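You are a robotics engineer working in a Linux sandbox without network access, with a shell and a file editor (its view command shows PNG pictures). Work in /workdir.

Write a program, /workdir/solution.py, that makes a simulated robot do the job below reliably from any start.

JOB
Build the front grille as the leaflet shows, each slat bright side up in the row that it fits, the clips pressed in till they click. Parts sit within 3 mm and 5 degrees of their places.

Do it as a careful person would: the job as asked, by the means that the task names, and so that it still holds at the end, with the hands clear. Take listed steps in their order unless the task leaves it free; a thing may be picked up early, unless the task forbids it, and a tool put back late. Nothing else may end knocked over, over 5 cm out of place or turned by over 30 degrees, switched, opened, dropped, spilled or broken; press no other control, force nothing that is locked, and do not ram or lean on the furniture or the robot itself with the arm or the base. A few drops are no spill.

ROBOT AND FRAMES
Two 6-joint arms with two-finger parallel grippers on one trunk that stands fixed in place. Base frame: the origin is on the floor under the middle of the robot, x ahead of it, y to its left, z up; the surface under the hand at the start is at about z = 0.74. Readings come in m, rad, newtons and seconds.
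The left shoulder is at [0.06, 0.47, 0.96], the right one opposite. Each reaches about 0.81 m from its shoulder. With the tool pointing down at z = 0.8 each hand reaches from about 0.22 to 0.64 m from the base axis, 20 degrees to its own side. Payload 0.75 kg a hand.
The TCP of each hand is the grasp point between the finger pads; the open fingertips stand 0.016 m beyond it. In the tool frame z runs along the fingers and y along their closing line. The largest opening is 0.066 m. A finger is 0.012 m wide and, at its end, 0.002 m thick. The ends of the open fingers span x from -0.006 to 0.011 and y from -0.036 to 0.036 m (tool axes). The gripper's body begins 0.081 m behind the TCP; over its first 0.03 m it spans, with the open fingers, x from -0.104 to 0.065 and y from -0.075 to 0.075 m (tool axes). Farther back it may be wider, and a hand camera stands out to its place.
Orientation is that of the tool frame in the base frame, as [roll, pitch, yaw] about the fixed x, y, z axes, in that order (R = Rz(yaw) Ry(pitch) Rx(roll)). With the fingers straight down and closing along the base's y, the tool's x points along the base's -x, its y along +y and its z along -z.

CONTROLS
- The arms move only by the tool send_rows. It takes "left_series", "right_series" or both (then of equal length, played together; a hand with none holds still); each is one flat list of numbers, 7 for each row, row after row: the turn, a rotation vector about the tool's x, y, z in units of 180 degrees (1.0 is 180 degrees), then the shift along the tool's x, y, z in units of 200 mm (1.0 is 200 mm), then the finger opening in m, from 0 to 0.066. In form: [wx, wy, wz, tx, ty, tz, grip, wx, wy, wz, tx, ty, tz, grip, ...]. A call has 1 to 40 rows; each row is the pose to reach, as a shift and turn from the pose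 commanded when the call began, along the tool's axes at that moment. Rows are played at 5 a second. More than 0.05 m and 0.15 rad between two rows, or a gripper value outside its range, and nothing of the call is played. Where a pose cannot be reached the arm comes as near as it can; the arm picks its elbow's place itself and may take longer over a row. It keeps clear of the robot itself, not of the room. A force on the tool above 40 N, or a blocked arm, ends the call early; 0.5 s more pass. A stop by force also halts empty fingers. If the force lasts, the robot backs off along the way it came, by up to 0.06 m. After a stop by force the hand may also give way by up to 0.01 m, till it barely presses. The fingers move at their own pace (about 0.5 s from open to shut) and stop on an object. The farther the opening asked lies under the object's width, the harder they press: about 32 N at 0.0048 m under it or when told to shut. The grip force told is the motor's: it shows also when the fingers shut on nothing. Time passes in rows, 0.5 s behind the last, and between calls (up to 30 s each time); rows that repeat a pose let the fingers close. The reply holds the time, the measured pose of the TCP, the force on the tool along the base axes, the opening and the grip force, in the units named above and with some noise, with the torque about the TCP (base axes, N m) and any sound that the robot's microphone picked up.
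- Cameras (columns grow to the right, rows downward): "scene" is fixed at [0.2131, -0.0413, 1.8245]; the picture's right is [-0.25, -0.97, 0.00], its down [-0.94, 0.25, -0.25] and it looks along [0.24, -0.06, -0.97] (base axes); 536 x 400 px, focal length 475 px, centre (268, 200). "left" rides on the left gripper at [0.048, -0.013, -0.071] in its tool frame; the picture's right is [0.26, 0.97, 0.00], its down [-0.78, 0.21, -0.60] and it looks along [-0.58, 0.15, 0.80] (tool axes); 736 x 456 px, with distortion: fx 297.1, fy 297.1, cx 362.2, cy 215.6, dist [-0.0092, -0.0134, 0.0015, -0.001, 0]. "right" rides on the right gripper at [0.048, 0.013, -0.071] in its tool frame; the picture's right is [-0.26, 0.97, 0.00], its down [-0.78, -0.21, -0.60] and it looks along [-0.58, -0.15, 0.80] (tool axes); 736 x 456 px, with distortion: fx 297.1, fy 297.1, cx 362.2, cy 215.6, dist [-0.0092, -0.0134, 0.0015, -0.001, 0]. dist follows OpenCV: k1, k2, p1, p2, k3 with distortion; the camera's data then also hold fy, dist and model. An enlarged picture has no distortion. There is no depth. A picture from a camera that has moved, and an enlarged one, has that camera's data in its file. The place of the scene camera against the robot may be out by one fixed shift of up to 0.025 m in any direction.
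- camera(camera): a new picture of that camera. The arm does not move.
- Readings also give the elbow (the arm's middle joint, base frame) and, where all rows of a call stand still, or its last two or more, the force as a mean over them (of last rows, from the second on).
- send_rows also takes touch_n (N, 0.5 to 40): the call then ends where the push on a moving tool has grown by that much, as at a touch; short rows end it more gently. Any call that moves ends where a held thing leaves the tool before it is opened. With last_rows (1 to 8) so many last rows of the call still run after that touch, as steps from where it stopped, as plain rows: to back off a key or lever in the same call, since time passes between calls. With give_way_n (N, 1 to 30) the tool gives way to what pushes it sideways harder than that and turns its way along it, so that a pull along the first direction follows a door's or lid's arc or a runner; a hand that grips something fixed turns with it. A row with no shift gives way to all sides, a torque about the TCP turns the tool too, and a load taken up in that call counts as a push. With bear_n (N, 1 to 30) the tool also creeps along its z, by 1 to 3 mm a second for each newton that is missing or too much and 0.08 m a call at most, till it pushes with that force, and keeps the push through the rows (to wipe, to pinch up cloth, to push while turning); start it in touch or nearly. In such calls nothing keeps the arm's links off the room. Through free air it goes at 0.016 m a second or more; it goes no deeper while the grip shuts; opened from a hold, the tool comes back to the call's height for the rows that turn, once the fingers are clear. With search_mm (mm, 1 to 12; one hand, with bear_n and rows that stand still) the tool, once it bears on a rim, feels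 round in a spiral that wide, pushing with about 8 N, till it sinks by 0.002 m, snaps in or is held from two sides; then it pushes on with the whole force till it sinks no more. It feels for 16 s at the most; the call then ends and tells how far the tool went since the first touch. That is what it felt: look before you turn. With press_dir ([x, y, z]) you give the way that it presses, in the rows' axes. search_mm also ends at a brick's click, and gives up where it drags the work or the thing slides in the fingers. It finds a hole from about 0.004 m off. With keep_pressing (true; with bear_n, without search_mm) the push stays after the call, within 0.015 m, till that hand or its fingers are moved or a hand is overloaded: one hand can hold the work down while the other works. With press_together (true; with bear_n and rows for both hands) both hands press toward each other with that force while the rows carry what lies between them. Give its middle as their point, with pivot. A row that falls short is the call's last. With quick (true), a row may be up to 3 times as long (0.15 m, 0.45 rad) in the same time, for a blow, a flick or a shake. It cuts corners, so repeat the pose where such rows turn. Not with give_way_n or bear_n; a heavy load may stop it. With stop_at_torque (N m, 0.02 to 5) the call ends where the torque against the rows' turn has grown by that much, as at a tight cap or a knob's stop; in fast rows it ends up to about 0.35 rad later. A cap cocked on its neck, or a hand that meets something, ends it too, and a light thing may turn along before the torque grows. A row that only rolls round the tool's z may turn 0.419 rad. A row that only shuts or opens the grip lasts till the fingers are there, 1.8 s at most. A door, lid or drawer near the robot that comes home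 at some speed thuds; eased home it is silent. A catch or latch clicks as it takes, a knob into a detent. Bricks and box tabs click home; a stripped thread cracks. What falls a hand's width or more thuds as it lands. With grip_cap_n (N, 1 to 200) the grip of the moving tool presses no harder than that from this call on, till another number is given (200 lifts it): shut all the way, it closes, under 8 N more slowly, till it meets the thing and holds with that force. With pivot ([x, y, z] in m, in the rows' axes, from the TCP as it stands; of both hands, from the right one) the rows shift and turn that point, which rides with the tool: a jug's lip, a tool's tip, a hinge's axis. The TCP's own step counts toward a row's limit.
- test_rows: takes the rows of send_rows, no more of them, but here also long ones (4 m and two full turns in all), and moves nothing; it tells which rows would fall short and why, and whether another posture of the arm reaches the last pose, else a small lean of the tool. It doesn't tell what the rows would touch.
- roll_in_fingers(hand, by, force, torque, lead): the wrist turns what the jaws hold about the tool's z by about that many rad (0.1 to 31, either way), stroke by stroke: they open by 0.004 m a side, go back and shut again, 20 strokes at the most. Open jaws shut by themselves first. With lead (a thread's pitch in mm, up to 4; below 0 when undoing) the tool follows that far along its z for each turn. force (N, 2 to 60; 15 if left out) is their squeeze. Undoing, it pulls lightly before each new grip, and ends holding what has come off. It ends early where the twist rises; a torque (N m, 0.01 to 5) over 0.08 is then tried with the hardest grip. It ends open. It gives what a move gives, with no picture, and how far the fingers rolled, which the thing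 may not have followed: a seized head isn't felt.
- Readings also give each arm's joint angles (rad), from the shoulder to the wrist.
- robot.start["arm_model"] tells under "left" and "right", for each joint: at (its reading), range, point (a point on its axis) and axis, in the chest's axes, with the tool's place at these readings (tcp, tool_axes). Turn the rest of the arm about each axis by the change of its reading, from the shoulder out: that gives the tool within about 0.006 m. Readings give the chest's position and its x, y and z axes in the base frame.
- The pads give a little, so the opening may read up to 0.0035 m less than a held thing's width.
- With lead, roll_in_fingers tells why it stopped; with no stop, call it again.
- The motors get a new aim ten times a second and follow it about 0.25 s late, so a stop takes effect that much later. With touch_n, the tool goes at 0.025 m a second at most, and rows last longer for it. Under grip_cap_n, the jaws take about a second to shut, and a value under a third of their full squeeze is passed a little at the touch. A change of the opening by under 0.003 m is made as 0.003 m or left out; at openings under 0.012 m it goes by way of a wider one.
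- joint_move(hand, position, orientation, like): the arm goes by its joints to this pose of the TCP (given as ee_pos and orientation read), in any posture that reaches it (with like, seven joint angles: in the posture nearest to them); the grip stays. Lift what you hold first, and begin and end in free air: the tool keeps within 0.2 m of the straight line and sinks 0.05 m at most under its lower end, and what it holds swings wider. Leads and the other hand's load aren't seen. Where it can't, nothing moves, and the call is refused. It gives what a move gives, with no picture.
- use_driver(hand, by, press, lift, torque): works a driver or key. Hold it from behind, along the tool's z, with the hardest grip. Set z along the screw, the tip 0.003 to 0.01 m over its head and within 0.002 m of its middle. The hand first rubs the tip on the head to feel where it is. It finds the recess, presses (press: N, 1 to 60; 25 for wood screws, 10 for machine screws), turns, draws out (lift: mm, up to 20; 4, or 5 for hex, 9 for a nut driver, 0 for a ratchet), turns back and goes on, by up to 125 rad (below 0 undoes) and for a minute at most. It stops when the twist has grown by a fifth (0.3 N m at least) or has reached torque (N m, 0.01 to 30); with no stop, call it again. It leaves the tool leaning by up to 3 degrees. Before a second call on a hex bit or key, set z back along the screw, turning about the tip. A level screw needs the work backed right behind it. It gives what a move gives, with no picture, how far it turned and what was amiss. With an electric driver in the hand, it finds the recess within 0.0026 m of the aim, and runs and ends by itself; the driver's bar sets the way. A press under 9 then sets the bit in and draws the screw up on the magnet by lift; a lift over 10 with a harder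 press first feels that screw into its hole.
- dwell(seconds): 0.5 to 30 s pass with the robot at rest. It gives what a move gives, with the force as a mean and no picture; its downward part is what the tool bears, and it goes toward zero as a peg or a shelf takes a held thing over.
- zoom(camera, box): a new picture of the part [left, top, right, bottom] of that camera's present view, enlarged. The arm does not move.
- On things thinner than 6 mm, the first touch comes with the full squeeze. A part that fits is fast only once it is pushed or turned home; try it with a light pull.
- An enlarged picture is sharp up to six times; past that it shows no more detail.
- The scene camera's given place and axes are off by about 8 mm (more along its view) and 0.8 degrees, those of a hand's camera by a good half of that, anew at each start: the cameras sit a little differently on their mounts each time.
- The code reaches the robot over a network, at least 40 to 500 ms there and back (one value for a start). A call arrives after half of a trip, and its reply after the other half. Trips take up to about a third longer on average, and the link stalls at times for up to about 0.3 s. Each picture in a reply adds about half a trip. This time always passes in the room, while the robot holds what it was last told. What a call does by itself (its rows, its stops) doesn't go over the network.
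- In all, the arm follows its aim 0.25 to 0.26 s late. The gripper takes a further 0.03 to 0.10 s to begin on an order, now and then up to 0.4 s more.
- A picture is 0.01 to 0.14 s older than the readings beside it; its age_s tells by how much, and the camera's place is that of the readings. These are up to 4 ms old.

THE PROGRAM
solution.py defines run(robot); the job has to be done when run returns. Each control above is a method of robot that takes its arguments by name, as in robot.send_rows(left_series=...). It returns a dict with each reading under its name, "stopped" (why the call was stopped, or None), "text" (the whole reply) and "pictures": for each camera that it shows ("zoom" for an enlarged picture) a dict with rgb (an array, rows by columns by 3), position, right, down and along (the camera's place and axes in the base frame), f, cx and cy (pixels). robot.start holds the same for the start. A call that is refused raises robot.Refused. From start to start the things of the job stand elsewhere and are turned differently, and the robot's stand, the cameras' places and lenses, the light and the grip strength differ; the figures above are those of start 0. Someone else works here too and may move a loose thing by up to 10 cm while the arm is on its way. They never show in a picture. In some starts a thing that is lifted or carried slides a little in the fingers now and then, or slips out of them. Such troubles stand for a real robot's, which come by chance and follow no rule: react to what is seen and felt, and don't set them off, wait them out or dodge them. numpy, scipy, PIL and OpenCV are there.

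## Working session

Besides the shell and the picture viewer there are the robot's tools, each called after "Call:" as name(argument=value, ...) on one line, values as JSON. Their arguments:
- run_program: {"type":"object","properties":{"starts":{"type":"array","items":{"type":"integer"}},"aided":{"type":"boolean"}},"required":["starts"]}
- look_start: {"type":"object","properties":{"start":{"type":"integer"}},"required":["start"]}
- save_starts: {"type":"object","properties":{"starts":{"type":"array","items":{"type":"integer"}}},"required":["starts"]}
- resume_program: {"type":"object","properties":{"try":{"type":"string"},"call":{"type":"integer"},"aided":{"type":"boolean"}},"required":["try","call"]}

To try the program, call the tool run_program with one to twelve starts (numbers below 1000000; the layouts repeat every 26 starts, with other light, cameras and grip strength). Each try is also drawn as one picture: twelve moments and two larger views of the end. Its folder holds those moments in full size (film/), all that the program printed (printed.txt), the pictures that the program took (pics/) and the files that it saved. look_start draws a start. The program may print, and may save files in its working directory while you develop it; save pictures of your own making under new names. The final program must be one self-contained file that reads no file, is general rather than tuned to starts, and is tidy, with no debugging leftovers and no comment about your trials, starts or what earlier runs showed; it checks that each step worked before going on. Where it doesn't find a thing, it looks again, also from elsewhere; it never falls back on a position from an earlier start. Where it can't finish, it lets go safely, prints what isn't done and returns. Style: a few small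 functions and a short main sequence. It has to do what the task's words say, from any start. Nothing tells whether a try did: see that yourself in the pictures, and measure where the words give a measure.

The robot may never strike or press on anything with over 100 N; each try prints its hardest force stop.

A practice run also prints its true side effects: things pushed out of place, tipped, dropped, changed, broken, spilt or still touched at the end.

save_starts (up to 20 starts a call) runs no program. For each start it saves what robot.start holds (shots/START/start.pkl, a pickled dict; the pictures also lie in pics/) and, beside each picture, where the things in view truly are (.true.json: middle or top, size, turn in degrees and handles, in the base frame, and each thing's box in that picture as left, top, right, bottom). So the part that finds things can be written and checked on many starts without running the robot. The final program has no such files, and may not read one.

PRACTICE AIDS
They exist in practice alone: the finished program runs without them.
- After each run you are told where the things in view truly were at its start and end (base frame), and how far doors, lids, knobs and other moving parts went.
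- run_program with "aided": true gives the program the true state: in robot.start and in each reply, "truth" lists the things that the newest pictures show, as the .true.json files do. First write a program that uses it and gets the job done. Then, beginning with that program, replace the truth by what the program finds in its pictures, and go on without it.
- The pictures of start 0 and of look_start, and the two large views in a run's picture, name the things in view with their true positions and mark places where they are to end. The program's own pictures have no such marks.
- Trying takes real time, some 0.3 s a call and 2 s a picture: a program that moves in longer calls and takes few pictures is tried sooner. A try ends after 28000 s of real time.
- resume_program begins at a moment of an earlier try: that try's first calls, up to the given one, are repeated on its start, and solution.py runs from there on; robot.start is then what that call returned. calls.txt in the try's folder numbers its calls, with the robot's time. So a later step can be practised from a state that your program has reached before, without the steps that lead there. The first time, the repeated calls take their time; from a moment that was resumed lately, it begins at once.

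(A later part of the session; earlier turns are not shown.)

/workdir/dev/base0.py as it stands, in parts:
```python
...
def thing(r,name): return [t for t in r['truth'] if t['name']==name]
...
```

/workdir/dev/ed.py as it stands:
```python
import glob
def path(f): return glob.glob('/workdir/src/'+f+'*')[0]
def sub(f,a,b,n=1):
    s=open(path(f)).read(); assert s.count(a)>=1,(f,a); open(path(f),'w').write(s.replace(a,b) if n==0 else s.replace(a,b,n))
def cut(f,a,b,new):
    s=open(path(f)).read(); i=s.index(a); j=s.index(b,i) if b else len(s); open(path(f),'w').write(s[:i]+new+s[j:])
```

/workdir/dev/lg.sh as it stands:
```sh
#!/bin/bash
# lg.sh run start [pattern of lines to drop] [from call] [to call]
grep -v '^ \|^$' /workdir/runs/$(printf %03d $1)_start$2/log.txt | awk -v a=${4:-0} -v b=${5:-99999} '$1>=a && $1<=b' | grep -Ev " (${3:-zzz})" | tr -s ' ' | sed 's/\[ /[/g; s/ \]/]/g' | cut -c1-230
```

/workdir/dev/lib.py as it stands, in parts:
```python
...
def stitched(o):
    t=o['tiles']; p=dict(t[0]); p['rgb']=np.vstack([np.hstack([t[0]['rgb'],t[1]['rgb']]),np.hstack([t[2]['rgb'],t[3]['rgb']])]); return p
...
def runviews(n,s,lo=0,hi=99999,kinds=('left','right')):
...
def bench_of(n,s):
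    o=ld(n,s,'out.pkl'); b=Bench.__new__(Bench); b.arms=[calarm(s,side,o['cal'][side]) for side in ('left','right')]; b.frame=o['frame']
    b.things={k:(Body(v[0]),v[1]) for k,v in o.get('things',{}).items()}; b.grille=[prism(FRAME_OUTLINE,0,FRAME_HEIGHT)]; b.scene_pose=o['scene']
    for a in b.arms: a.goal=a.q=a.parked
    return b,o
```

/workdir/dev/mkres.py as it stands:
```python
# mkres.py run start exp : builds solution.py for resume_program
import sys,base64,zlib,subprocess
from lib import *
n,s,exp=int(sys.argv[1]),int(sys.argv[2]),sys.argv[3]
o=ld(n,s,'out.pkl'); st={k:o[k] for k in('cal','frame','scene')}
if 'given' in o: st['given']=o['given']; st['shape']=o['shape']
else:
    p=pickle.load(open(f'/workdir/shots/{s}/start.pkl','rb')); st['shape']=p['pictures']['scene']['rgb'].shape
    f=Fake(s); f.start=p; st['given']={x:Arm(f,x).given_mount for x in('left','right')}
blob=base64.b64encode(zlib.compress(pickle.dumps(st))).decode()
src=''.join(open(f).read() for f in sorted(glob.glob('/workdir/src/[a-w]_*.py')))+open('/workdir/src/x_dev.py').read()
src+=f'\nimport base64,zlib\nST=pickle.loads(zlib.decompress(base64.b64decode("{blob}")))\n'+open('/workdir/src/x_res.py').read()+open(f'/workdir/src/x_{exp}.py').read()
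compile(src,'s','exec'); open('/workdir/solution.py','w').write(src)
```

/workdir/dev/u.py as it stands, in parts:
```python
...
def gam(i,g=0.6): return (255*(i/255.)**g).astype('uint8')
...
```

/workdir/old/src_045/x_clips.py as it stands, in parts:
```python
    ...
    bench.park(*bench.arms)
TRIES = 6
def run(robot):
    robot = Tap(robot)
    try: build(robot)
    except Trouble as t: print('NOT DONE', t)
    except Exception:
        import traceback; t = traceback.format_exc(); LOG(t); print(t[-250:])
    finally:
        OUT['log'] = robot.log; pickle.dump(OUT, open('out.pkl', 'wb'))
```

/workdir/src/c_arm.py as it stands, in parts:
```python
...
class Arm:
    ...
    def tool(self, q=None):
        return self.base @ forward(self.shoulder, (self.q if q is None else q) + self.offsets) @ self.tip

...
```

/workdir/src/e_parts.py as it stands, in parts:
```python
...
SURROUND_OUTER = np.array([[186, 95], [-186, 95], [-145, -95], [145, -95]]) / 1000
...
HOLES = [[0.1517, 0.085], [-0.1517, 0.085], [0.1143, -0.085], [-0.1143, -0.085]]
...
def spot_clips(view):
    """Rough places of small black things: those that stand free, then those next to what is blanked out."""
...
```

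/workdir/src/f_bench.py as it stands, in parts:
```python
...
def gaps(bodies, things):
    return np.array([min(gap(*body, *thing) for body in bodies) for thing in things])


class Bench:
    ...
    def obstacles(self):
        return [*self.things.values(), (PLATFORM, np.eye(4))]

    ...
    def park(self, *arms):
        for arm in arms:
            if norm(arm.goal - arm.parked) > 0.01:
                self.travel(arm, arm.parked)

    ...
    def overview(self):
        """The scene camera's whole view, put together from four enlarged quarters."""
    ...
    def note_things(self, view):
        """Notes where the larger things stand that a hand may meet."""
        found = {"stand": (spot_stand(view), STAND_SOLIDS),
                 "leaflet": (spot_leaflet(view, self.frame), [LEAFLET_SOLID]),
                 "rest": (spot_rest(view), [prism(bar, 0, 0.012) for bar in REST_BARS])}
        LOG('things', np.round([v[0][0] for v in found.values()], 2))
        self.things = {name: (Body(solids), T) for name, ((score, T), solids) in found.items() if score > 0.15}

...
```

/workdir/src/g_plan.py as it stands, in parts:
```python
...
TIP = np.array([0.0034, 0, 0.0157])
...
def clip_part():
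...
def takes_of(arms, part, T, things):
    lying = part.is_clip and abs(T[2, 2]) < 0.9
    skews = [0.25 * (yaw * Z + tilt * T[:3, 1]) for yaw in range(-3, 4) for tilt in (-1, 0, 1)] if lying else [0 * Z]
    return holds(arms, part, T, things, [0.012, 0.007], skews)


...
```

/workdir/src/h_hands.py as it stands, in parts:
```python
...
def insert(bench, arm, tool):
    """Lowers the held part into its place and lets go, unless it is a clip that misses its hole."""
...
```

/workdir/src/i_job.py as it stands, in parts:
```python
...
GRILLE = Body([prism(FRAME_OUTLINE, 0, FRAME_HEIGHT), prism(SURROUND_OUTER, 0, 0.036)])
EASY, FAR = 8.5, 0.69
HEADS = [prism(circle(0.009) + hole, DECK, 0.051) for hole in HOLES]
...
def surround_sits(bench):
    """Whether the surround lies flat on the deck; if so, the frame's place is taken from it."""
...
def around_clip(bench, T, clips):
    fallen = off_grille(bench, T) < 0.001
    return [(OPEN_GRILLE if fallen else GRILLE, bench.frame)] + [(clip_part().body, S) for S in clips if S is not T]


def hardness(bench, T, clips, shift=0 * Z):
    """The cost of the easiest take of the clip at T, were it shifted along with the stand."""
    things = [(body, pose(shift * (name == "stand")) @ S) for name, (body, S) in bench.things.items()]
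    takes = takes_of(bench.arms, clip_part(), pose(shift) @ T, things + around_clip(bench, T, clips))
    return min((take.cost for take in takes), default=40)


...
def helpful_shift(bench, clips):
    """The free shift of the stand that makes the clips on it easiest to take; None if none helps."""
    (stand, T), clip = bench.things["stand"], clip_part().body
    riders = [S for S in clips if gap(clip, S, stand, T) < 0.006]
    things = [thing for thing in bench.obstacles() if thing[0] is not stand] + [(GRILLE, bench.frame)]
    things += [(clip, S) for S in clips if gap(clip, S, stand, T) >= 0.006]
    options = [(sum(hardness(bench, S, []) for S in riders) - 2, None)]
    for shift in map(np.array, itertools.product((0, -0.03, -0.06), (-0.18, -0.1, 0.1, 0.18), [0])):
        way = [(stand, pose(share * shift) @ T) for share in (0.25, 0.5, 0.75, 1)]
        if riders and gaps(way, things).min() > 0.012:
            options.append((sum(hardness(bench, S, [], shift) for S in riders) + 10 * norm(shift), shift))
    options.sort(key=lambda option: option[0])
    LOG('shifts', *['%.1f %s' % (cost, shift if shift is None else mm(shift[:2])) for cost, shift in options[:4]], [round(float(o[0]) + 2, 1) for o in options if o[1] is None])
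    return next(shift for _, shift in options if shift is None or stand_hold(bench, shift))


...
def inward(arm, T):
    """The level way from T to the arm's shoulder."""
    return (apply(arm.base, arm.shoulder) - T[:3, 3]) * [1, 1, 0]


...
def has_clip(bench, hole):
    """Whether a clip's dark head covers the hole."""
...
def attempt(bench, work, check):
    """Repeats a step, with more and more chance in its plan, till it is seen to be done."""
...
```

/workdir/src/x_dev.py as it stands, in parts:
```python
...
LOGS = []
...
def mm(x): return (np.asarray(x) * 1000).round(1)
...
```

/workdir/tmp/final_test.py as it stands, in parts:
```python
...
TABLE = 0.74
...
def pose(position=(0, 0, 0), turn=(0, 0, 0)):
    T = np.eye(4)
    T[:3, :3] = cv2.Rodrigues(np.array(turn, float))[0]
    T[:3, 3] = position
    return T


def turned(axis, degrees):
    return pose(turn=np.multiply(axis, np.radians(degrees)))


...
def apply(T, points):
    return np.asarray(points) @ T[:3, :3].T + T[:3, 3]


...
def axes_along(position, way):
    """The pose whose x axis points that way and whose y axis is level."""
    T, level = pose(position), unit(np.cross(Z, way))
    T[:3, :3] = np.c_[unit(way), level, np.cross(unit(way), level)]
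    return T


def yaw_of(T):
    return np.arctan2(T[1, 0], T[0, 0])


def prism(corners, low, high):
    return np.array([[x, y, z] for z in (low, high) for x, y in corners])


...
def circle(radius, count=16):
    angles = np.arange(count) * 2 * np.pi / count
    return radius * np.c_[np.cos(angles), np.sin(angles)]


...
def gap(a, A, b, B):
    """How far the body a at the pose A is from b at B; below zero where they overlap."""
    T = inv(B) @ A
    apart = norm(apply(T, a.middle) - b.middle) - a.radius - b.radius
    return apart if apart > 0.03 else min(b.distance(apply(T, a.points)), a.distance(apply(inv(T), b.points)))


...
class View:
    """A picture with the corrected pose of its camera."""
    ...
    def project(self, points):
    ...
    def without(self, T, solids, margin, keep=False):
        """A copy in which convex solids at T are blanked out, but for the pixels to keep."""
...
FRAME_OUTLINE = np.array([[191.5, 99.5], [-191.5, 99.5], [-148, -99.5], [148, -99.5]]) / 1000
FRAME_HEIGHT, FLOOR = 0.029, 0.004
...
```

```bash
cd /workdir && dev/lg.sh 82 1106 'settle|miss|grip|around|clip' | cut -c1-170
```

```text
9 things [0.85 0.31 0.71]
36 closed right 16.4 17.0 [-1.2 0.6 0.3 1.8 -3. -1.5]
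39 RES 0 -0.2 -0.2 False [([0.611, -0.096, 0.757], 0)] [([0.612, -0.096, 0.757], 0)]
59 closed right 16.4 17.0 [-3.1 -1.1 -1.8 -1.7 -10.5 2.9]
62 RES 0 -2.8 -2.8 False [([0.611, -0.094, 0.757], 0)] [([0.612, -0.094, 0.757], 0)]
96 closed right 16.4 17.0 [-1.9 -0.1 -1.6 -0.9 -6.3 0.6]
99 RES 0 -2.2 -2.2 False [([0.613, -0.095, 0.757], 0)] [([0.613, -0.095, 0.757], 0)]
124 closed right 16.4 17.0 [-2.6 0.7 -1.8 0.5 -8.1 -1.3]
127 RES 0 -2.6 -2.6 False [([0.613, -0.095, 0.757], 0)] [([0.614, -0.095, 0.757], 0)]
147 closed right 16.2 17.0 [1.6 -0.3 1. -2.7 5.6 -1.]
150 RES 0 1.5 1.5 False [([0.613, -0.095, 0.757], 0)] [([0.613, -0.095, 0.757], 0)]
179 closed right 16.4 17.0 [-2. 0.1 -1.9 -0.3 -2.3 2.5]
182 RES 0 -2.5 -2.5 False [([0.614, -0.094, 0.757], 0)] [([0.615, -0.094, 0.757], 0)]
207 closed right 16.0 17.0 [-0.9 0.2 -0.5 2.5 3. 0.8]
210 RES 0 -0.9 -0.9 False [([0.614, -0.095, 0.757], 0)] [([0.614, -0.094, 0.757], 0)]
230 closed right 16.0 17.0 [-0.8 0.8 0.8 -1.1 -1.4 5.3]
233 RES 0 0.5 0.5 False [([0.614, -0.095, 0.757], 0)] [([0.615, -0.095, 0.757], 0)]
267 closed right 16.4 17.0 [-4.1 0.4 -1.9 -1.8 -8.4 4.3]
270 RES 0 -3.3 -3.3 False [([0.615, -0.096, 0.757], 0)] [([0.617, -0.095, 0.757], 0)]
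290 closed right 16.4 17.0 [-1.2 -0.7 -0.5 2.2 -4.1 2.8]
293 RES 0 -0.9 -0.9 False [([0.617, -0.095, 0.757], 0)] [([0.618, -0.095, 0.757], 0)]
313 closed right 16.4 17.0 [-1.8 0.8 -3.5 -1.7 -4.3 0.9]
316 RES 0 -3.9 -3.9 False [([0.618, -0.095, 0.757], 0)] [([0.618, -0.095, 0.757], 0)]
350 closed right 16.6 17.0 [-4.6 0.5 -1.9 -1.1 -8.2 -0.8]
353 RES 0 -3.5 -3.5 True [([0.618, -0.096, 0.757], 0)] [([0.622, -0.096, 0.773], 5)]
```

```bash
cd /workdir && python3 - <<'E'
import sys; sys.path.insert(0,'dev')
from ed import sub
sub('g','(0.007 * np.sin(np.radians(lean)) - 0.0005)','(0.005 * np.sin(np.radians(lean)) - 0.0005)')
sub('c','''        """Takes back some of the push against the joints' friction, lest they creep on."""
        self.way = self.way / 2
''','''        """Takes back the push against the joints' friction, lest they creep on."""
        self.way = np.zeros(6)
''')
E
grep -n "relax" -A3 src/[ch]_*.py | head -30
cd dev && cat > j3.py <<'E'
from lib import *
b,o=bench_of(77,1106)
sv,_=runviews(77,1106,1006,1022,('scene',))
print([v.call for v in sv])
P=[v.pic for v in sv][:4]; scene=View(stitched({'tiles':P}),o['scene']); b.scene=scene; b.note_things(scene)
print({k:(mm(v[1][:3,3]),np.degrees(yaw_of(v[1])).round()) for k,v in b.things.items()})
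T=axes_along(np.array([0.6976,-0.097,TABLE+0.0088]),-np.array([0.96,-0.02,0.26]))@turned(Y,-90)
print(T.round(2))
for nm,things in (('none',[]),('leaflet',[b.things['leaflet']]),('stand',[b.things['stand']]),('all',b.obstacles())):
    tk=sorted(takes_of(b.arms,clip_part(),T,things),key=lambda h:h.cost)
    print(nm,[(h.arm.side[0],round(h.cost,1),mm(apply(h.grasp.pose,TIP))[2],round(np.degrees(np.arccos(-h.tool[2,2])))) for h in tk[:5]])
print([mm(norm(inward(a,T))) for a in b.arms], gap(clip_part().body,T,*b.things['leaflet']))
vs,_=runviews(77,1106,1016,1027,('left','right'))
ims=[cv2.resize(gam(v.rgb),(533,330)) for v in vs[-3:]]
cv2.imwrite('/workdir/tmp/m.png',np.hstack(ims)[...,::-1])
E
python3 j3.py
```

```text
src/c_arm.py:186:    def relax(self):
src/c_arm.py-187-        """Takes back the push against the joints' friction, lest they creep on."""
src/c_arm.py-188-        self.way = np.zeros(6)
src/c_arm.py-189-        self.follow([])
--
src/h_hands.py:53:        arm.relax()
src/h_hands.py-54-    return miss < 0.007
src/h_hands.py-55-
src/h_hands.py-56-
[1014, 1015, 1016, 1017]
{'stand': (array([ 620.8, -115.2,  740. ]), np.float64(120.0)), 'leaflet': (array([726.2,  31.6, 740. ]), np.float64(-4.0)), 'rest': (array([460., 280., 740.]), np.float64(3.0))}
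[[-0.26 -0.02  0.97  0.7 ]
 [ 0.01 -1.   -0.02 -0.1 ]
 [ 0.97  0.    0.26  0.75]
 [ 0.    0.    0.    1.  ]]
none [('r', np.float64(18.7), np.float64(-17.4), 47)]
leaflet [('r', np.float64(18.7), np.float64(-17.4), 47)]
stand []
all []
[np.float64(848.1), np.float64(738.8)] 0.006791263015183978
```

View /workdir/tmp/m.png

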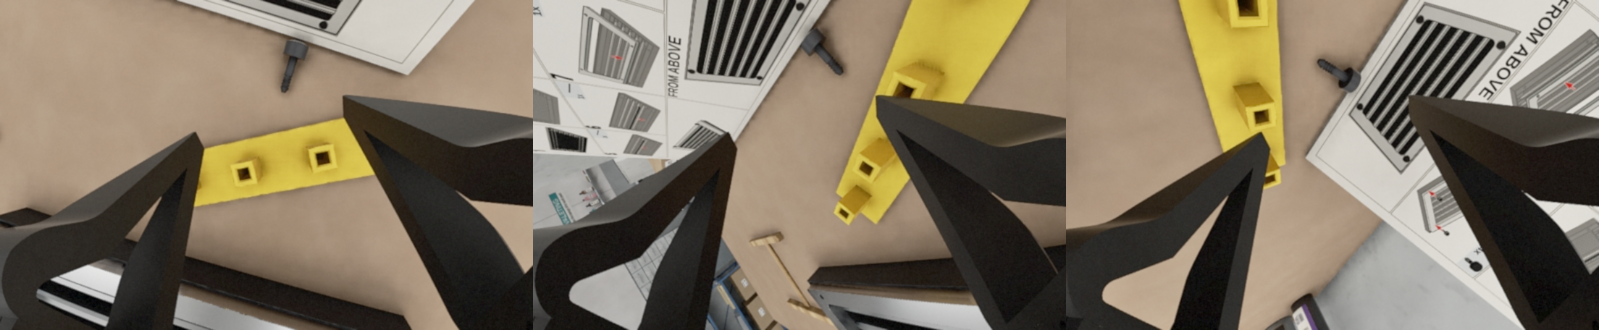

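```bash
cd /workdir && grep -h " shifts " runs/06[4-9]_*/log.txt runs/07[0-7]_*/log.txt | grep -c . ; for f in runs/06[4-9]_*/log.txt runs/07[0-7]_*/log.txt; do grep -B1 " shifts -2.0 None" $f | grep hardness | sed "s#^#$(dirname $f | cut -d/ -f2) #"; done | awk '{$2="";print}' | uniq -c; cat src/x_rec.py | head -30
```

```text
64
      1 064_start1028  hardness [20.9]
      1 064_start1031  hardness [13.4]
      1 064_start1043  hardness [22.0]
      1 064_start1044  hardness [9.3]
      1 067_start1056  hardness [20.4, 19.7, 29.6, 21.9]
      1 067_start1056  hardness [18.4]
      1 068_start1056  hardness [15.7]
      1 069_start1068  hardness [10.7]
      1 069_start1069  hardness [23.3]
      1 069_start1070  hardness [9.4]
      1 070_start1082  hardness [15.4]
      1 070_start1083  hardness [13.5]
     10 077_start1106  hardness [40.0]
      1 077_start3020  hardness [9.6]
      1 077_start3059  hardness [12.9]
def go(bench):
    surround_sits(bench)
    fit_clips(bench)
    bench.park(*bench.arms)
TRIES = 4
```

```bash
cd /workdir && python3 - <<'E'
import sys; sys.path.insert(0,'dev')
from ed import sub
sub('i','EASY, FAR = 8.5, 0.69','EASY, HARD, FAR = 8.5, 25, 0.69')
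sub('i','''def hardness(bench, T, clips, shift=0 * Z):
    """The cost of the easiest take of the clip at T, were it shifted along with the stand."""
    things = [(body, pose(shift * (name == "stand")) @ S) for name, (body, S) in bench.things.items()]
    takes = takes_of(bench.arms, clip_part(), pose(shift) @ T, things + around_clip(bench, T, clips))
''','''def on_stand(bench, T):
    return "stand" in bench.things and gap(clip_part().body, T, *bench.things["stand"]) < 0.006


def hardness(bench, T, clips, shift=0 * Z):
    """The cost of the easiest take of the clip at T, were the stand shifted with what is on it."""
    things = [(body, pose(shift * (name == "stand")) @ S) for name, (body, S) in bench.things.items()]
    things += around_clip(bench, T, clips)
    takes = takes_of(bench.arms, clip_part(), pose(shift * on_stand(bench, T)) @ T, things)
''')
sub('i','''    """The free shift of the stand that makes the clips on it easiest to take; None if none helps."""
    (stand, T), clip = bench.things["stand"], clip_part().body
    riders = [S for S in clips if gap(clip, S, stand, T) < 0.006]
    things = [thing for thing in bench.obstacles() if thing[0] is not stand] + [(GRILLE, bench.frame)]
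    things += [(clip, S) for S in clips if gap(clip, S, stand, T) >= 0.006]
    options = [(sum(hardness(bench, S, []) for S in riders) - 2, None)]
    for shift in map(np.array, itertools.product((0, -0.03, -0.06), (-0.18, -0.1, 0.1, 0.18), [0])):
        way = [(stand, pose(share * shift) @ T) for share in (0.25, 0.5, 0.75, 1)]
        if riders and gaps(way, things).min() > 0.012:
            options.append((sum(hardness(bench, S, [], shift) for S in riders) + 10 * norm(shift), shift))
''','''    """The free shift of the stand that makes the clips on or behind it easiest to take; None if none helps."""
    stand, T = bench.things["stand"]
    things = [thing for thing in bench.obstacles() if thing[0] is not stand] + [(GRILLE, bench.frame)]
    things += [(clip_part().body, S) for S in clips if not on_stand(bench, S)]
    clips = [S for S in clips if on_stand(bench, S) or hardness(bench, S, []) > HARD]
    options = [(sum(hardness(bench, S, []) for S in clips) - 2, None)]
    for shift in map(np.array, itertools.product((0, -0.03, -0.06), (-0.18, -0.1, 0.1, 0.18), [0])):
        way = [(stand, pose(share * shift) @ T) for share in (0.25, 0.5, 0.75, 1)]
        if clips and gaps(way, things).min() > 0.012:
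            options.append((sum(hardness(bench, S, [], shift) for S in clips) + 10 * norm(shift), shift))
''')
open('src/x_last.py','w').write('''
TRIES = 6
def go(bench):
    bench.scene = bench.overview(); bench.note_things(bench.scene)
    surround_sits(bench)
    bench.holes = [h for h in HOLES if not has_clip(bench, h)]
    for _ in range(len(bench.holes)): print(attempt(bench, fit_clip, clip_sits))
    if bench.stand_home is not None: print('stand', attempt(bench, return_stand, stand_is_home))
    bench.park(*bench.arms)
''')
E
cd dev; cat >> j3.py <<'E'
print(helpful_shift(b,[T]),LOGS[-1])
E
python3 j3.py | tail -1; python3 mkres.py 77 1106 last
```

```text
[ 0.   -0.18  0.  ] shifts 20.5 [   0. -180.] 38.0 None 41.0 [   0. -100.] [40.0]
```

Call:
resume_program(try="077_start1106", call=1006)

```text
start 1106: the program ran to its end; ended at 3274 s after 408 calls; force stops 0; side effects: none; picture: runs/083_start1106/film.png
truly, at the start (base frame, m): grille frame middle [0.401, -0.049, 0.755], turned -85.0 degrees; shortest grille slat middle [0.461, 0.257, 0.76], turned 1.0 degrees; short grille slat middle [0.484, 0.445, 0.748], turned -19.0 degrees; medium grille slat middle [0.476, 0.215, 0.76], turned -176.0 degrees; long grille slat middle [0.46, 0.297, 0.76], turned 1.0 degrees; longest grille slat middle [0.536, 0.328, 0.76], turned 179.0 degrees; grille surround middle [0.381, -0.495, 0.747], turned 74.0 degrees; push clip middle [0.592, 0.118, 0.747], turned 68.0 degrees; push clip middle [0.583, -0.041, 0.752], turned -175.0 degrees; push clip middle [0.638, -0.118, 0.752], turned 93.0 degrees; push clip middle [0.646, -0.165, 0.766], turned -66.0 degrees; slat rest middle [0.46, 0.297, 0.746], turned 1.0 degrees; clip stand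 middle [0.612, -0.09, 0.757], turned -66.0 degrees
truly, at the end (base frame, m): grille frame middle [0.402, -0.052, 0.755], turned -85.0 degrees; shortest grille slat middle [0.348, -0.057, 0.756], turned -85.0 degrees; short grille slat middle [0.375, -0.054, 0.756], turned -85.0 degrees; medium grille slat middle [0.402, -0.052, 0.756], turned -85.0 degrees; long grille slat middle [0.429, -0.049, 0.756], turned 95.0 degrees; longest grille slat middle [0.456, -0.048, 0.756], turned 95.0 degrees; grille surround middle [0.402, -0.052, 0.772], turned -85.0 degrees; push clip middle [0.328, -0.174, 0.771], turned -66.0 degrees; push clip middle [0.307, 0.054, 0.771], turned 9.0 degrees; push clip middle [0.473, 0.107, 0.771], turned 6.0 degrees; push clip middle [0.501, -0.195, 0.771], turned -74.0 degrees
Setback: the other hand did not get hold of the part
True
stand True
```

```bash
cd /workdir; dev/lg.sh 83 1106 'settle|SEATED|surround|hint|things|around' | cut -c1-170
```

```text
18 head [0.42]
22 head [0.93]
26 head [0.41]
30 head [0.42]
30 ===== clip 4 0
51 clip 1.0 0.67 [697.9 -96.8 8.4] [0.97 -0.01 0.25]
51 clip 0.7 0.13 [721.9 -89.6 26.4] [0. 0. 1.]
51 clip 0.69 0.21 [682.5 -98.3 18.] [-0.08 0.08 -0.99]
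51 clip 0.64 0.28 [720.1 -105.2 26.4] [0. 0. 1.]
51 hardness [40.0]
51 shifts 21.4 [0. -180.] 38.0 None 41.0 [0. -100.] [40.0]
60 miss [-1.8 -1.2 -3.9] 4.5
65 miss [3.2 1.8 4.4] 5.7
70 miss [-1. 0.5 -1.] 1.2
71 pinched 16.0
74 dragged 16.0 [-1.7 0.8 -1.7]
88 head [0.92]
88 ===== clip 4 1
110 clip 0.99 0.66 [698.2 -96.7 8.4] [0.97 -0.01 0.24]
110 clip 0.75 0.22 [692.1 -102. 12.] [-0.94 0.01 0.34]
110 clip 0.73 0.16 [724.7 -79.7 37.7] [0. 0. 1.]
110 clip 0.7 0.26 [722.7 -107.5 38.4] [0. 0. 1.]
110 clip 0.69 0.21 [727.5 -64.5 36.5] [0. 0. 1.]
110 clip 0.67 0.14 [714.3 -95.2 41.3] [0. 0. 1.]
110 clip 0.66 0.22 [725.3 -46.8 24.5] [0. 0. 1.]
110 hardness [33.4]
110 near right 739.4 [2.8 0. -17.8] 33.4 0.014 [-22.8 -75.4 10.4]
119 miss [-3.7 1.9 -5.9] 7.2
124 miss [-1.9 0.4 -6.] 5.9
129 miss [-1.4 -0.2 -5.7] 5.3
134 miss [-1.9 -0.7 -5.8] 5.5
135 pinched 6.5
136 STOP send_rows stopped in row 7 (right hand): the held thing left the tool; the commanded pose is now the measured one
137 dragged 0.0 [-5.7 -4.9 -20.8]
152 head [0.94]
152 ===== clip 4 2
174 clip 0.99 0.74 [691.8 -83.6 8.9] [0.95 0.2 0.25]
174 clip 0.73 0.15 [725.8 -69.3 36.8] [0. 0. 1.]
174 clip 0.73 0.21 [679.3 -89.8 5.3] [-0.81 -0.57 -0.1]
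174 clip 0.7 0.18 [725.7 -93.3 36.5] [0. 0. 1.]
174 clip 0.7 0.33 [739.5 -34. 29.8] [0. 0. 1.]
174 clip 0.69 0.19 [728. -58.8 36.5] [0. 0. 1.]
174 clip 0.67 0.24 [714.6 -103.7 36.5] [0. 0. 1.]
174 clip 0.61 0.12 [715.7 -84.5 40.6] [0. 0. 1.]
174 hardness [17.9]
174 near right 741.3 [2.5 0. -17.4] 17.9 0.026 [-65.2 -43.3 10.6]
183 miss [0.3 -1.6 -2.2] 2.4
188 miss [-1. 1.1 -2.4] 2.5
193 miss [-0.7 0.4 -2.1] 2.2
194 pinched 6.3
196 dragged 6.3 [0.5 0.4 -1.2]
210 head [0.94]
210 ===== clip 4 3
231 clip 0.99 0.74 [621. -124.5 8.6] [0.77 0.59 0.23]
231 clip 0.72 0.26 [607.5 -131.1 20.4] [-0.64 -0.63 0.44]
231 hardness [2.2]
231 plan 18.4 r [3.7 0. 6.6] 113 c9.3 0.029; l [0. 0. -0.5] 0 c0.0 None; l [0. 0. -0.5] 0 c0.2 0.026;
240 miss [0.9 0.5 -0.] 1.0
241 grip 5 17.2 6.4 2888.6
242 grip 200 16.6 26.3 2890.2
242 closed right 16.6 17.0 [1.4 -0.3 0.2 -0.9 2.2 -1.5]
244 stand 0.0
247 held 0.76 0.61 [3. -1.3] 0 [-0.6 -0.4]
247 plan 12.1 r [3. 0. 11.] 112 c0.0 None; l [0. 0. -0.5] 0 c0.0 None; l [0. 0. -0.5] 0 c0.2 0.026;
256 miss [0.6 -4. -2.] 4.4
261 miss [-0.4 -4.8 -3.1] 5.7
266 miss [-0.3 -12.8 -8.1] 15.1
268 TROUBLE the other hand did not get hold of the part 
284 head [0.94]
284 ===== clip 4 4
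305 clip 0.96 0.7 [477.9 -326.5 8.9] [0.48 0.84 0.23]
305 clip 0.64 0.18 [468.7 -332.3 4.3] [-0.58 -0.77 0.27]
305 hardness [0.2]
305 plan 9.4 r [2.7 0. 2.] 42 c6.2 0.029; r [2.7 0. 2.] 42 c3.2 0.026;
314 miss [0.2 0.4 -0.9] 1.0
315 grip 5 17.2 4.0 3074.9
316 grip 200 16.6 28.8 3076.0
316 closed right 16.6 17.0 [0.1 0.4 -0.4 0.5 0. 1.3]
318 stand 0.0
321 held 0.73 0.6 [-0.5 0.5] 0 [-0.2 -0.2]
321 plan 3.2 r [2.3 -0. 1.8] 42 c0.0 None; r [2.3 -0. 1.8] 42 c3.2 0.026;
341 low -0.5 -3.1,1.2,4.1 -1.2,-1.3,5.0 0.1,-1.3,4.7 -0.7,1.2,2.2 0.1,0.3,0.6 -0.4,0.2,2.7 0.3,-0.2,2.9 -0.6,1.1,2.1 -0.3,0.7,2.5 -0.1,0.7,2.2 0.0,0.5,1.9 0.6,0.1,0.1 0.5
356 head [0.42]
367 press 22.0 [0.7 -1.5 -1.4] [-6.4, 4.1, 21.3] [-0. 3.8] [0. -0. -1.] 1
368 ===== the stand 0
388 miss [0.3 0.4 0.1] 0.5
389 pinched 16.0
392 dragged 16.0 [-1.2 3.3 0.7]
```

```bash
cd /workdir && dev/lg.sh 77 3009 'settle|SEATED|surround|things|miss|grip|low|held' 690 1500 | cut -c1-150 | awk 'NR<=100'
```

```text
694 hint 0.51 [0.3 0.3 -0.4]
694 around r [-0.25 -0.15 0.96] 1.3 0.88; r [-0.33 -0.58 0.74] 2.5 1.19; l [-0.25 0.43 0.87] 3.5 0.57;
707 clip 1.0 0.88 [644.4 -84.1 36.5] [0. 0. 1.]
707 hardness [5.3]
707 near right 700.2 [0. 0. 1.7] 5.3 0.029 None
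707 near right 700.2 [0. 0. 1.7] 5.8 0.029 None
707 near right 700.2 [2.7 0. 2.] 6.4 0.029 None
707 plan 14.5 r [0. 0. 1.7] 33 c13.2 0.029; r [0. 0. 1.7] 33 c1.3 0.026;
723 closed right 16.5 17.0 [-2.4 0.3 -2.5 -1.5 -7.3 -2.2]
725 stand 12.93
728 TROUBLE the stand came up with the clip 
739 head [1.0]
744 head [0.88]
744 ===== clip 3 1
758 hint 0.51 [0.1 0.3 1.4]
758 around r [-0.25 -0.15 0.96] 1.4 0.87; r [-0.33 -0.58 0.74] 2.7 1.18; r [-0.5 0. 0.87] 3.1 0.81;
768 clip 1.0 0.96 [646.9 -84.1 36.5] [0. 0. 1.]
768 hardness [5.4]
768 near right 702.3 [0. 0. 1.7] 5.4 0.029 None
768 near right 702.3 [2.7 0. 2.] 6.4 0.029 None
768 near right 702.3 [0. 0. 1.7] 6.0 0.029 None
768 plan 17.6 r [0. 0. 1.7] 33 c16.4 0.029; r [0. 0. 1.7] 33 c1.3 0.026;
789 closed right 16.5 17.0 [1.4 -0.4 -0.2 -0. 2.7 0.5]
791 stand 0.0
794 plan 1.4 r [1.2 -0. 5.] 34 c0.0 None; r [1.2 -0. 5.] 34 c1.4 0.026;
810 plan 1.6 r [1.3 -0. 7.3] 36 c0.0 None; r [1.3 -0. 7.3] 36 c1.6 0.026;
825 plan 1.6 r [1.4 -0. 9.4] 36 c0.0 None; r [1.4 -0. 9.4] 36 c1.6 0.026;
861 head [0.43]
869 press 10.0 [1.2 -1.4 -1.5] [0.0, -0.9, 15.7] [-0.3 2.3] [0. -0. -1.] 1
870 ===== clip 4 0
884 hint 0.51 [0.1 0.6 0.7]
884 around l [-0.43 -0.25 0.87] 1.9 0.90; l [-0.58 0.33 0.74] 4.1 0.67; l [-0.67 0. 0.74] 3.1 0.78;
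894 hardness []
894 around l [0.29 0. 0.96] 1.2 1.13; l [-0.25 -0.15 0.96] 1.2 1.39; l [0. 0.5 0.87] 1.9 1.51;
903 clip 0.75 0.23 [484.8 143.4 17.3] [0.01 -0. -1.]
903 hardness []
903 around l [0.29 0. 0.96] 1.2 1.43; l [-0.25 -0.15 0.96] 1.2 1.79; l [0. 0.5 0.87] 1.9 2.06;
912 hardness []
920 blot 0.78 [139. 0.]
929 fallen 0.12 [418.8 -217. 10.6] [-0.87 0.38 -0.33]
929 blot 0.76 [-132.1 -51.]
940 fallen 0.0 [345.6 60.2 38.4] [0.07 0.81 0.58]
940 blot 0.74 [-144.2 1.]
949 fallen 0.07 [398.3 118.8 9.5] [-0.95 -0.28 -0.15]
962 around l [0. 0.29 0.96] 1.2 1.04; l [-0.15 -0.25 0.96] 1.7 0.96; l [-0.67 0. 0.74] 2.5 1.50;
971 clip 0.61 0.61 [577. 68.8 13.5] [0.77 -0.61 0.21]
971 hardness []
981 around l [0.29 0. 0.96] 1.2 1.47; l [-0.25 -0.15 0.96] 1.2 1.94; l [0. 0.5 0.87] 1.9 2.15;
990 hardness []
990 around l [0.29 0. 0.96] 1.2 1.39; l [-0.25 -0.15 0.96] 1.2 1.83; l [0. 0.5 0.87] 1.9 1.99;
999 hardness []
1007 around l [0.29 0. 0.96] 1.2 1.53; l [-0.25 -0.15 0.96] 1.2 2.04; l [0. 0.5 0.87] 1.9 2.11;
1016 hardness []
1016 around l [0.29 0. 0.96] 1.2 1.57; l [-0.25 -0.15 0.96] 1.2 2.13; l [0. 0.5 0.87] 1.9 2.03;
1025 hardness []
1025 around l [0.29 0. 0.96] 1.2 1.55; l [-0.25 -0.15 0.96] 1.2 2.08; l [0. 0.5 0.87] 1.9 2.08;
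1034 hardness []
1050 TROUBLE no clip is to be seen 
1063 head [1.0]
1063 ===== clip 4 1
1075 hint 0.51 [-0.1 0.6 0.1]
1075 around l [-0.43 -0.25 0.87] 2.5 0.90; l [-0.58 0.33 0.74] 4.5 0.67; l [-0.67 0. 0.74] 3.2 0.78;
1085 hardness []
1085 around l [0.25 0.15 0.96] 1.2 2.11; l [-0.15 -0.25 0.96] 1.3 1.46; l [-0.25 0.43 0.87] 2.1 2.23;
1094 hardness []
1102 blot 0.76 [139. 0.]
1111 fallen 0.12 [416.6 -215.6 8.1] [-0.86 0.42 -0.3]
1111 blot 0.75 [-132.1 -51.]
1122 fallen 0.01 [345.4 60.5 35.8] [0.05 0.63 0.77]
1122 blot 0.74 [-145. 24.]
1131 fallen -0.02 [396.1 83.9 24.1] [0.04 0.76 0.65]
1134 around l [0.25 0.15 0.96] 1.2 1.74; l [-0.29 0. 0.96] 1.3 2.09; l [-0. -0.5 0.87] 1.9 1.30;
1143 hardness []
1153 around l [-0.25 0.15 0.96] 1.3 1.39; l [0.25 0.43 0.87] 2.1 0.88; l [-0.58 -0.33 0.74] 2.8 1.13;
1162 hardness []
1167 around l [-0.25 -0.15 0.96] 1.3 1.06; l [0.15 0.25 0.96] 1.4 1.07; l [0.25 -0.43 0.87] 2.7 0.98;
1178 clip 0.69 0.41 [473.7 134.8 9.] [-0. -0.01 -1.]
1178 hardness []
1181 around l [0.29 0. 0.96] 1.2 1.67; l [-0.25 -0.15 0.96] 1.3 1.85; l [-0.25 0.43 0.87] 2.1 2.23;
1190 hardness []
1198 around l [-0.15 -0.25 0.96] 1.2 1.97; l [0.25 0.15 0.96] 1.3 1.59; l [-0.25 0.43 0.87] 2.0 2.26;
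1207 hardness []
1207 around l [0.25 -0.15 0.96] 1.2 2.07; l [-0.15 0.25 0.96] 1.3 2.20; l [-0.25 -0.43 0.87] 1.9 2.04;
1216 hardness []
1216 around l [0.29 0. 0.96] 1.3 1.56; l [-0.29 0. 0.96] 1.4 2.23; l [0. 0.5 0.87] 1.9 2.00;
1225 hardness []
1229 around l [-0.15 0.25 0.96] 1.2 1.04; l [-0.43 -0.25 0.87] 2.6 0.99; l [0.33 0.58 0.74] 3.2 1.08;
1239 hardness []
1250 TROUBLE no clip is to be seen 
1263 head [1.0]
1263 ===== clip 4 2
1275 hint 0.51 [-0.2 0.4 1.5]
1275 around l [-0.29 0. 0.96] 1.2 1.37; l [0.25 0.15 0.96] 1.7 1.47; l [-0. -0.5 0.87] 2.1 1.07;
1284 clip 0.68 0.47 [482.7 140.4 8.6] [0.99 0.07 0.1]
1284 clip 0.65 0.44 [470.6 136. 6.5] [-0.91 -0.39 0.17]
1284 hardness []
1284 around l [-0.5 0. 0.87] 2.6 0.87; l [-0.25 -0.43 0.87] 4.2 0.56; l [-0.58 0.33 0.74] 5.0 0.67;
1294 hardness []
1294 around l [0.15 -0.25 0.96] 1.2 1.28; l [0. 0.29 0.96] 1.2 1.93; l [-0.43 -0.25 0.87] 1.9 1.68;
1303 hardness []
```

```bash
cd /workdir && dev/lg.sh 77 3009 'settle|SEATED|surround|miss|grip|low|held' 1303 1500 | cut -c1-150 | head -30; cd dev; python3 - <<'E'
from lib import *
vs,o=runviews(77,3009,881,894,('left','right','scene'))
P=[v.pic for v in vs if v.side=='scene'][:4]; sc=View(stitched({'tiles':P}),o['scene'])
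hv=[v for v in vs if v.side!='scene']+runviews(77,3009,963,971,('left','right'))[0]
ims=[cv2.resize(gam(v.rgb),(400,248)) for v in hv]
while len(ims)<6: ims.append(ims[0]*0)
im=gam(sc.rgb).copy()
for p,_ in spot_clips(sc.without(o['frame'],[prism(FRAME_OUTLINE,0,FRAME_HEIGHT),prism(SURROUND_OUTER,0,0.04)],1)): u=sc.project(p); cv2.circle(im,(int(u[0]),int(u[1])),14,(255,0,0),1); print(mm(p))
cv2.imwrite('/workdir/tmp/m.png',np.hstack([cv2.resize(im,(997,744)),np.vstack([np.hstack(ims[i:i+2]) for i in (0,2,4)])])[...,::-1])
E
```

```text
1303 hardness []
1311 blot 0.81 [139. 0.]
1320 fallen -0.04 [379.3 -180.9 37.6] [1. 0.03 -0.08]
1320 blot 0.74 [-131.8 -52.]
1331 fallen 0.0 [345.4 60.5 35.8] [0.08 0.75 0.66]
1331 blot 0.73 [-145. 24.]
1340 fallen -0.03 [393.5 86.1 33.6] [0.93 0.35 -0.08]
1353 around l [0. 0.29 0.96] 1.3 1.12; l [-0.5 0. 0.87] 2.0 1.38; l [-0.33 0.58 0.74] 2.8 1.41;
1362 clip 0.77 0.71 [577.5 68.7 12.3] [0.77 -0.6 0.24]
1362 clip 0.69 0.26 [568.7 67.5 8.9] [-0.7 0.71 0.11]
1362 hardness [11.1]
1362 shifts 7.4 [0. 100.] 8.2 [0. 180.] 9.1 None 14.7 [0. -100.] [11.1]
1377 pinched 16.0
1379 dragged 16.0 [-0.8 -0.9 -0.5]
1394 head [1.01]
1394 ===== clip 4 3
1406 hint 0.51 [-0. 0.5 0.2]
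1406 things [0.7 0.54 0.74]
1406 around l [-0.43 -0.25 0.87] 2.7 0.85; l [-0.58 0.33 0.74] 4.5 0.67; l [-0.67 0. 0.74] 3.2 0.78;
1415 hardness []
1415 around l [-0.25 -0.15 0.96] 1.3 1.21; l [0.15 0.25 0.96] 1.4 1.27; l [-0.58 0.33 0.74] 2.6 1.74;
1425 clip 0.88 0.66 [577.2 174.9 13.3] [0.75 -0.58 0.31]
1425 clip 0.68 0.24 [565. 182.9 11.9] [-0.87 0.48 0.12]
1425 hardness [7.1]
1425 plan 30.2 l [-0. -2. 5.] 90 c22.2 0.022; r [0. 0. -0.5] 0 c0.0 None; r [0. 0. -0.5] 0 c0.0 0.026;
1441 closed left 9.5 9.8 [-0.5 -1.4 -0.3 1.5 0.4 -5.1]
1443 stand 0.0
1446 plan 8.0 l [1.5 -6.7 5.] 90 c0.0 None; r [0. 0. -0.5] 0 c0.0 None; r [0. 0. -0.5] 0 c0.0 0.026;
1459 closed right 16.5 17.0 [-1.6 -0.7 -0.5 7.9 2.1 -5.1]
1465 plan 0.0 r [0.1 -0. 0.5] 4 c0.0 None; r [0.1 -0. 0.5] 4 c0.0 0.026;
[324. 194. 760.]
[796. 712. 760.]
[490. 184. 760.]
[324. 194. 760.]
[796. 712. 760.]
[490. 184. 760.]
```

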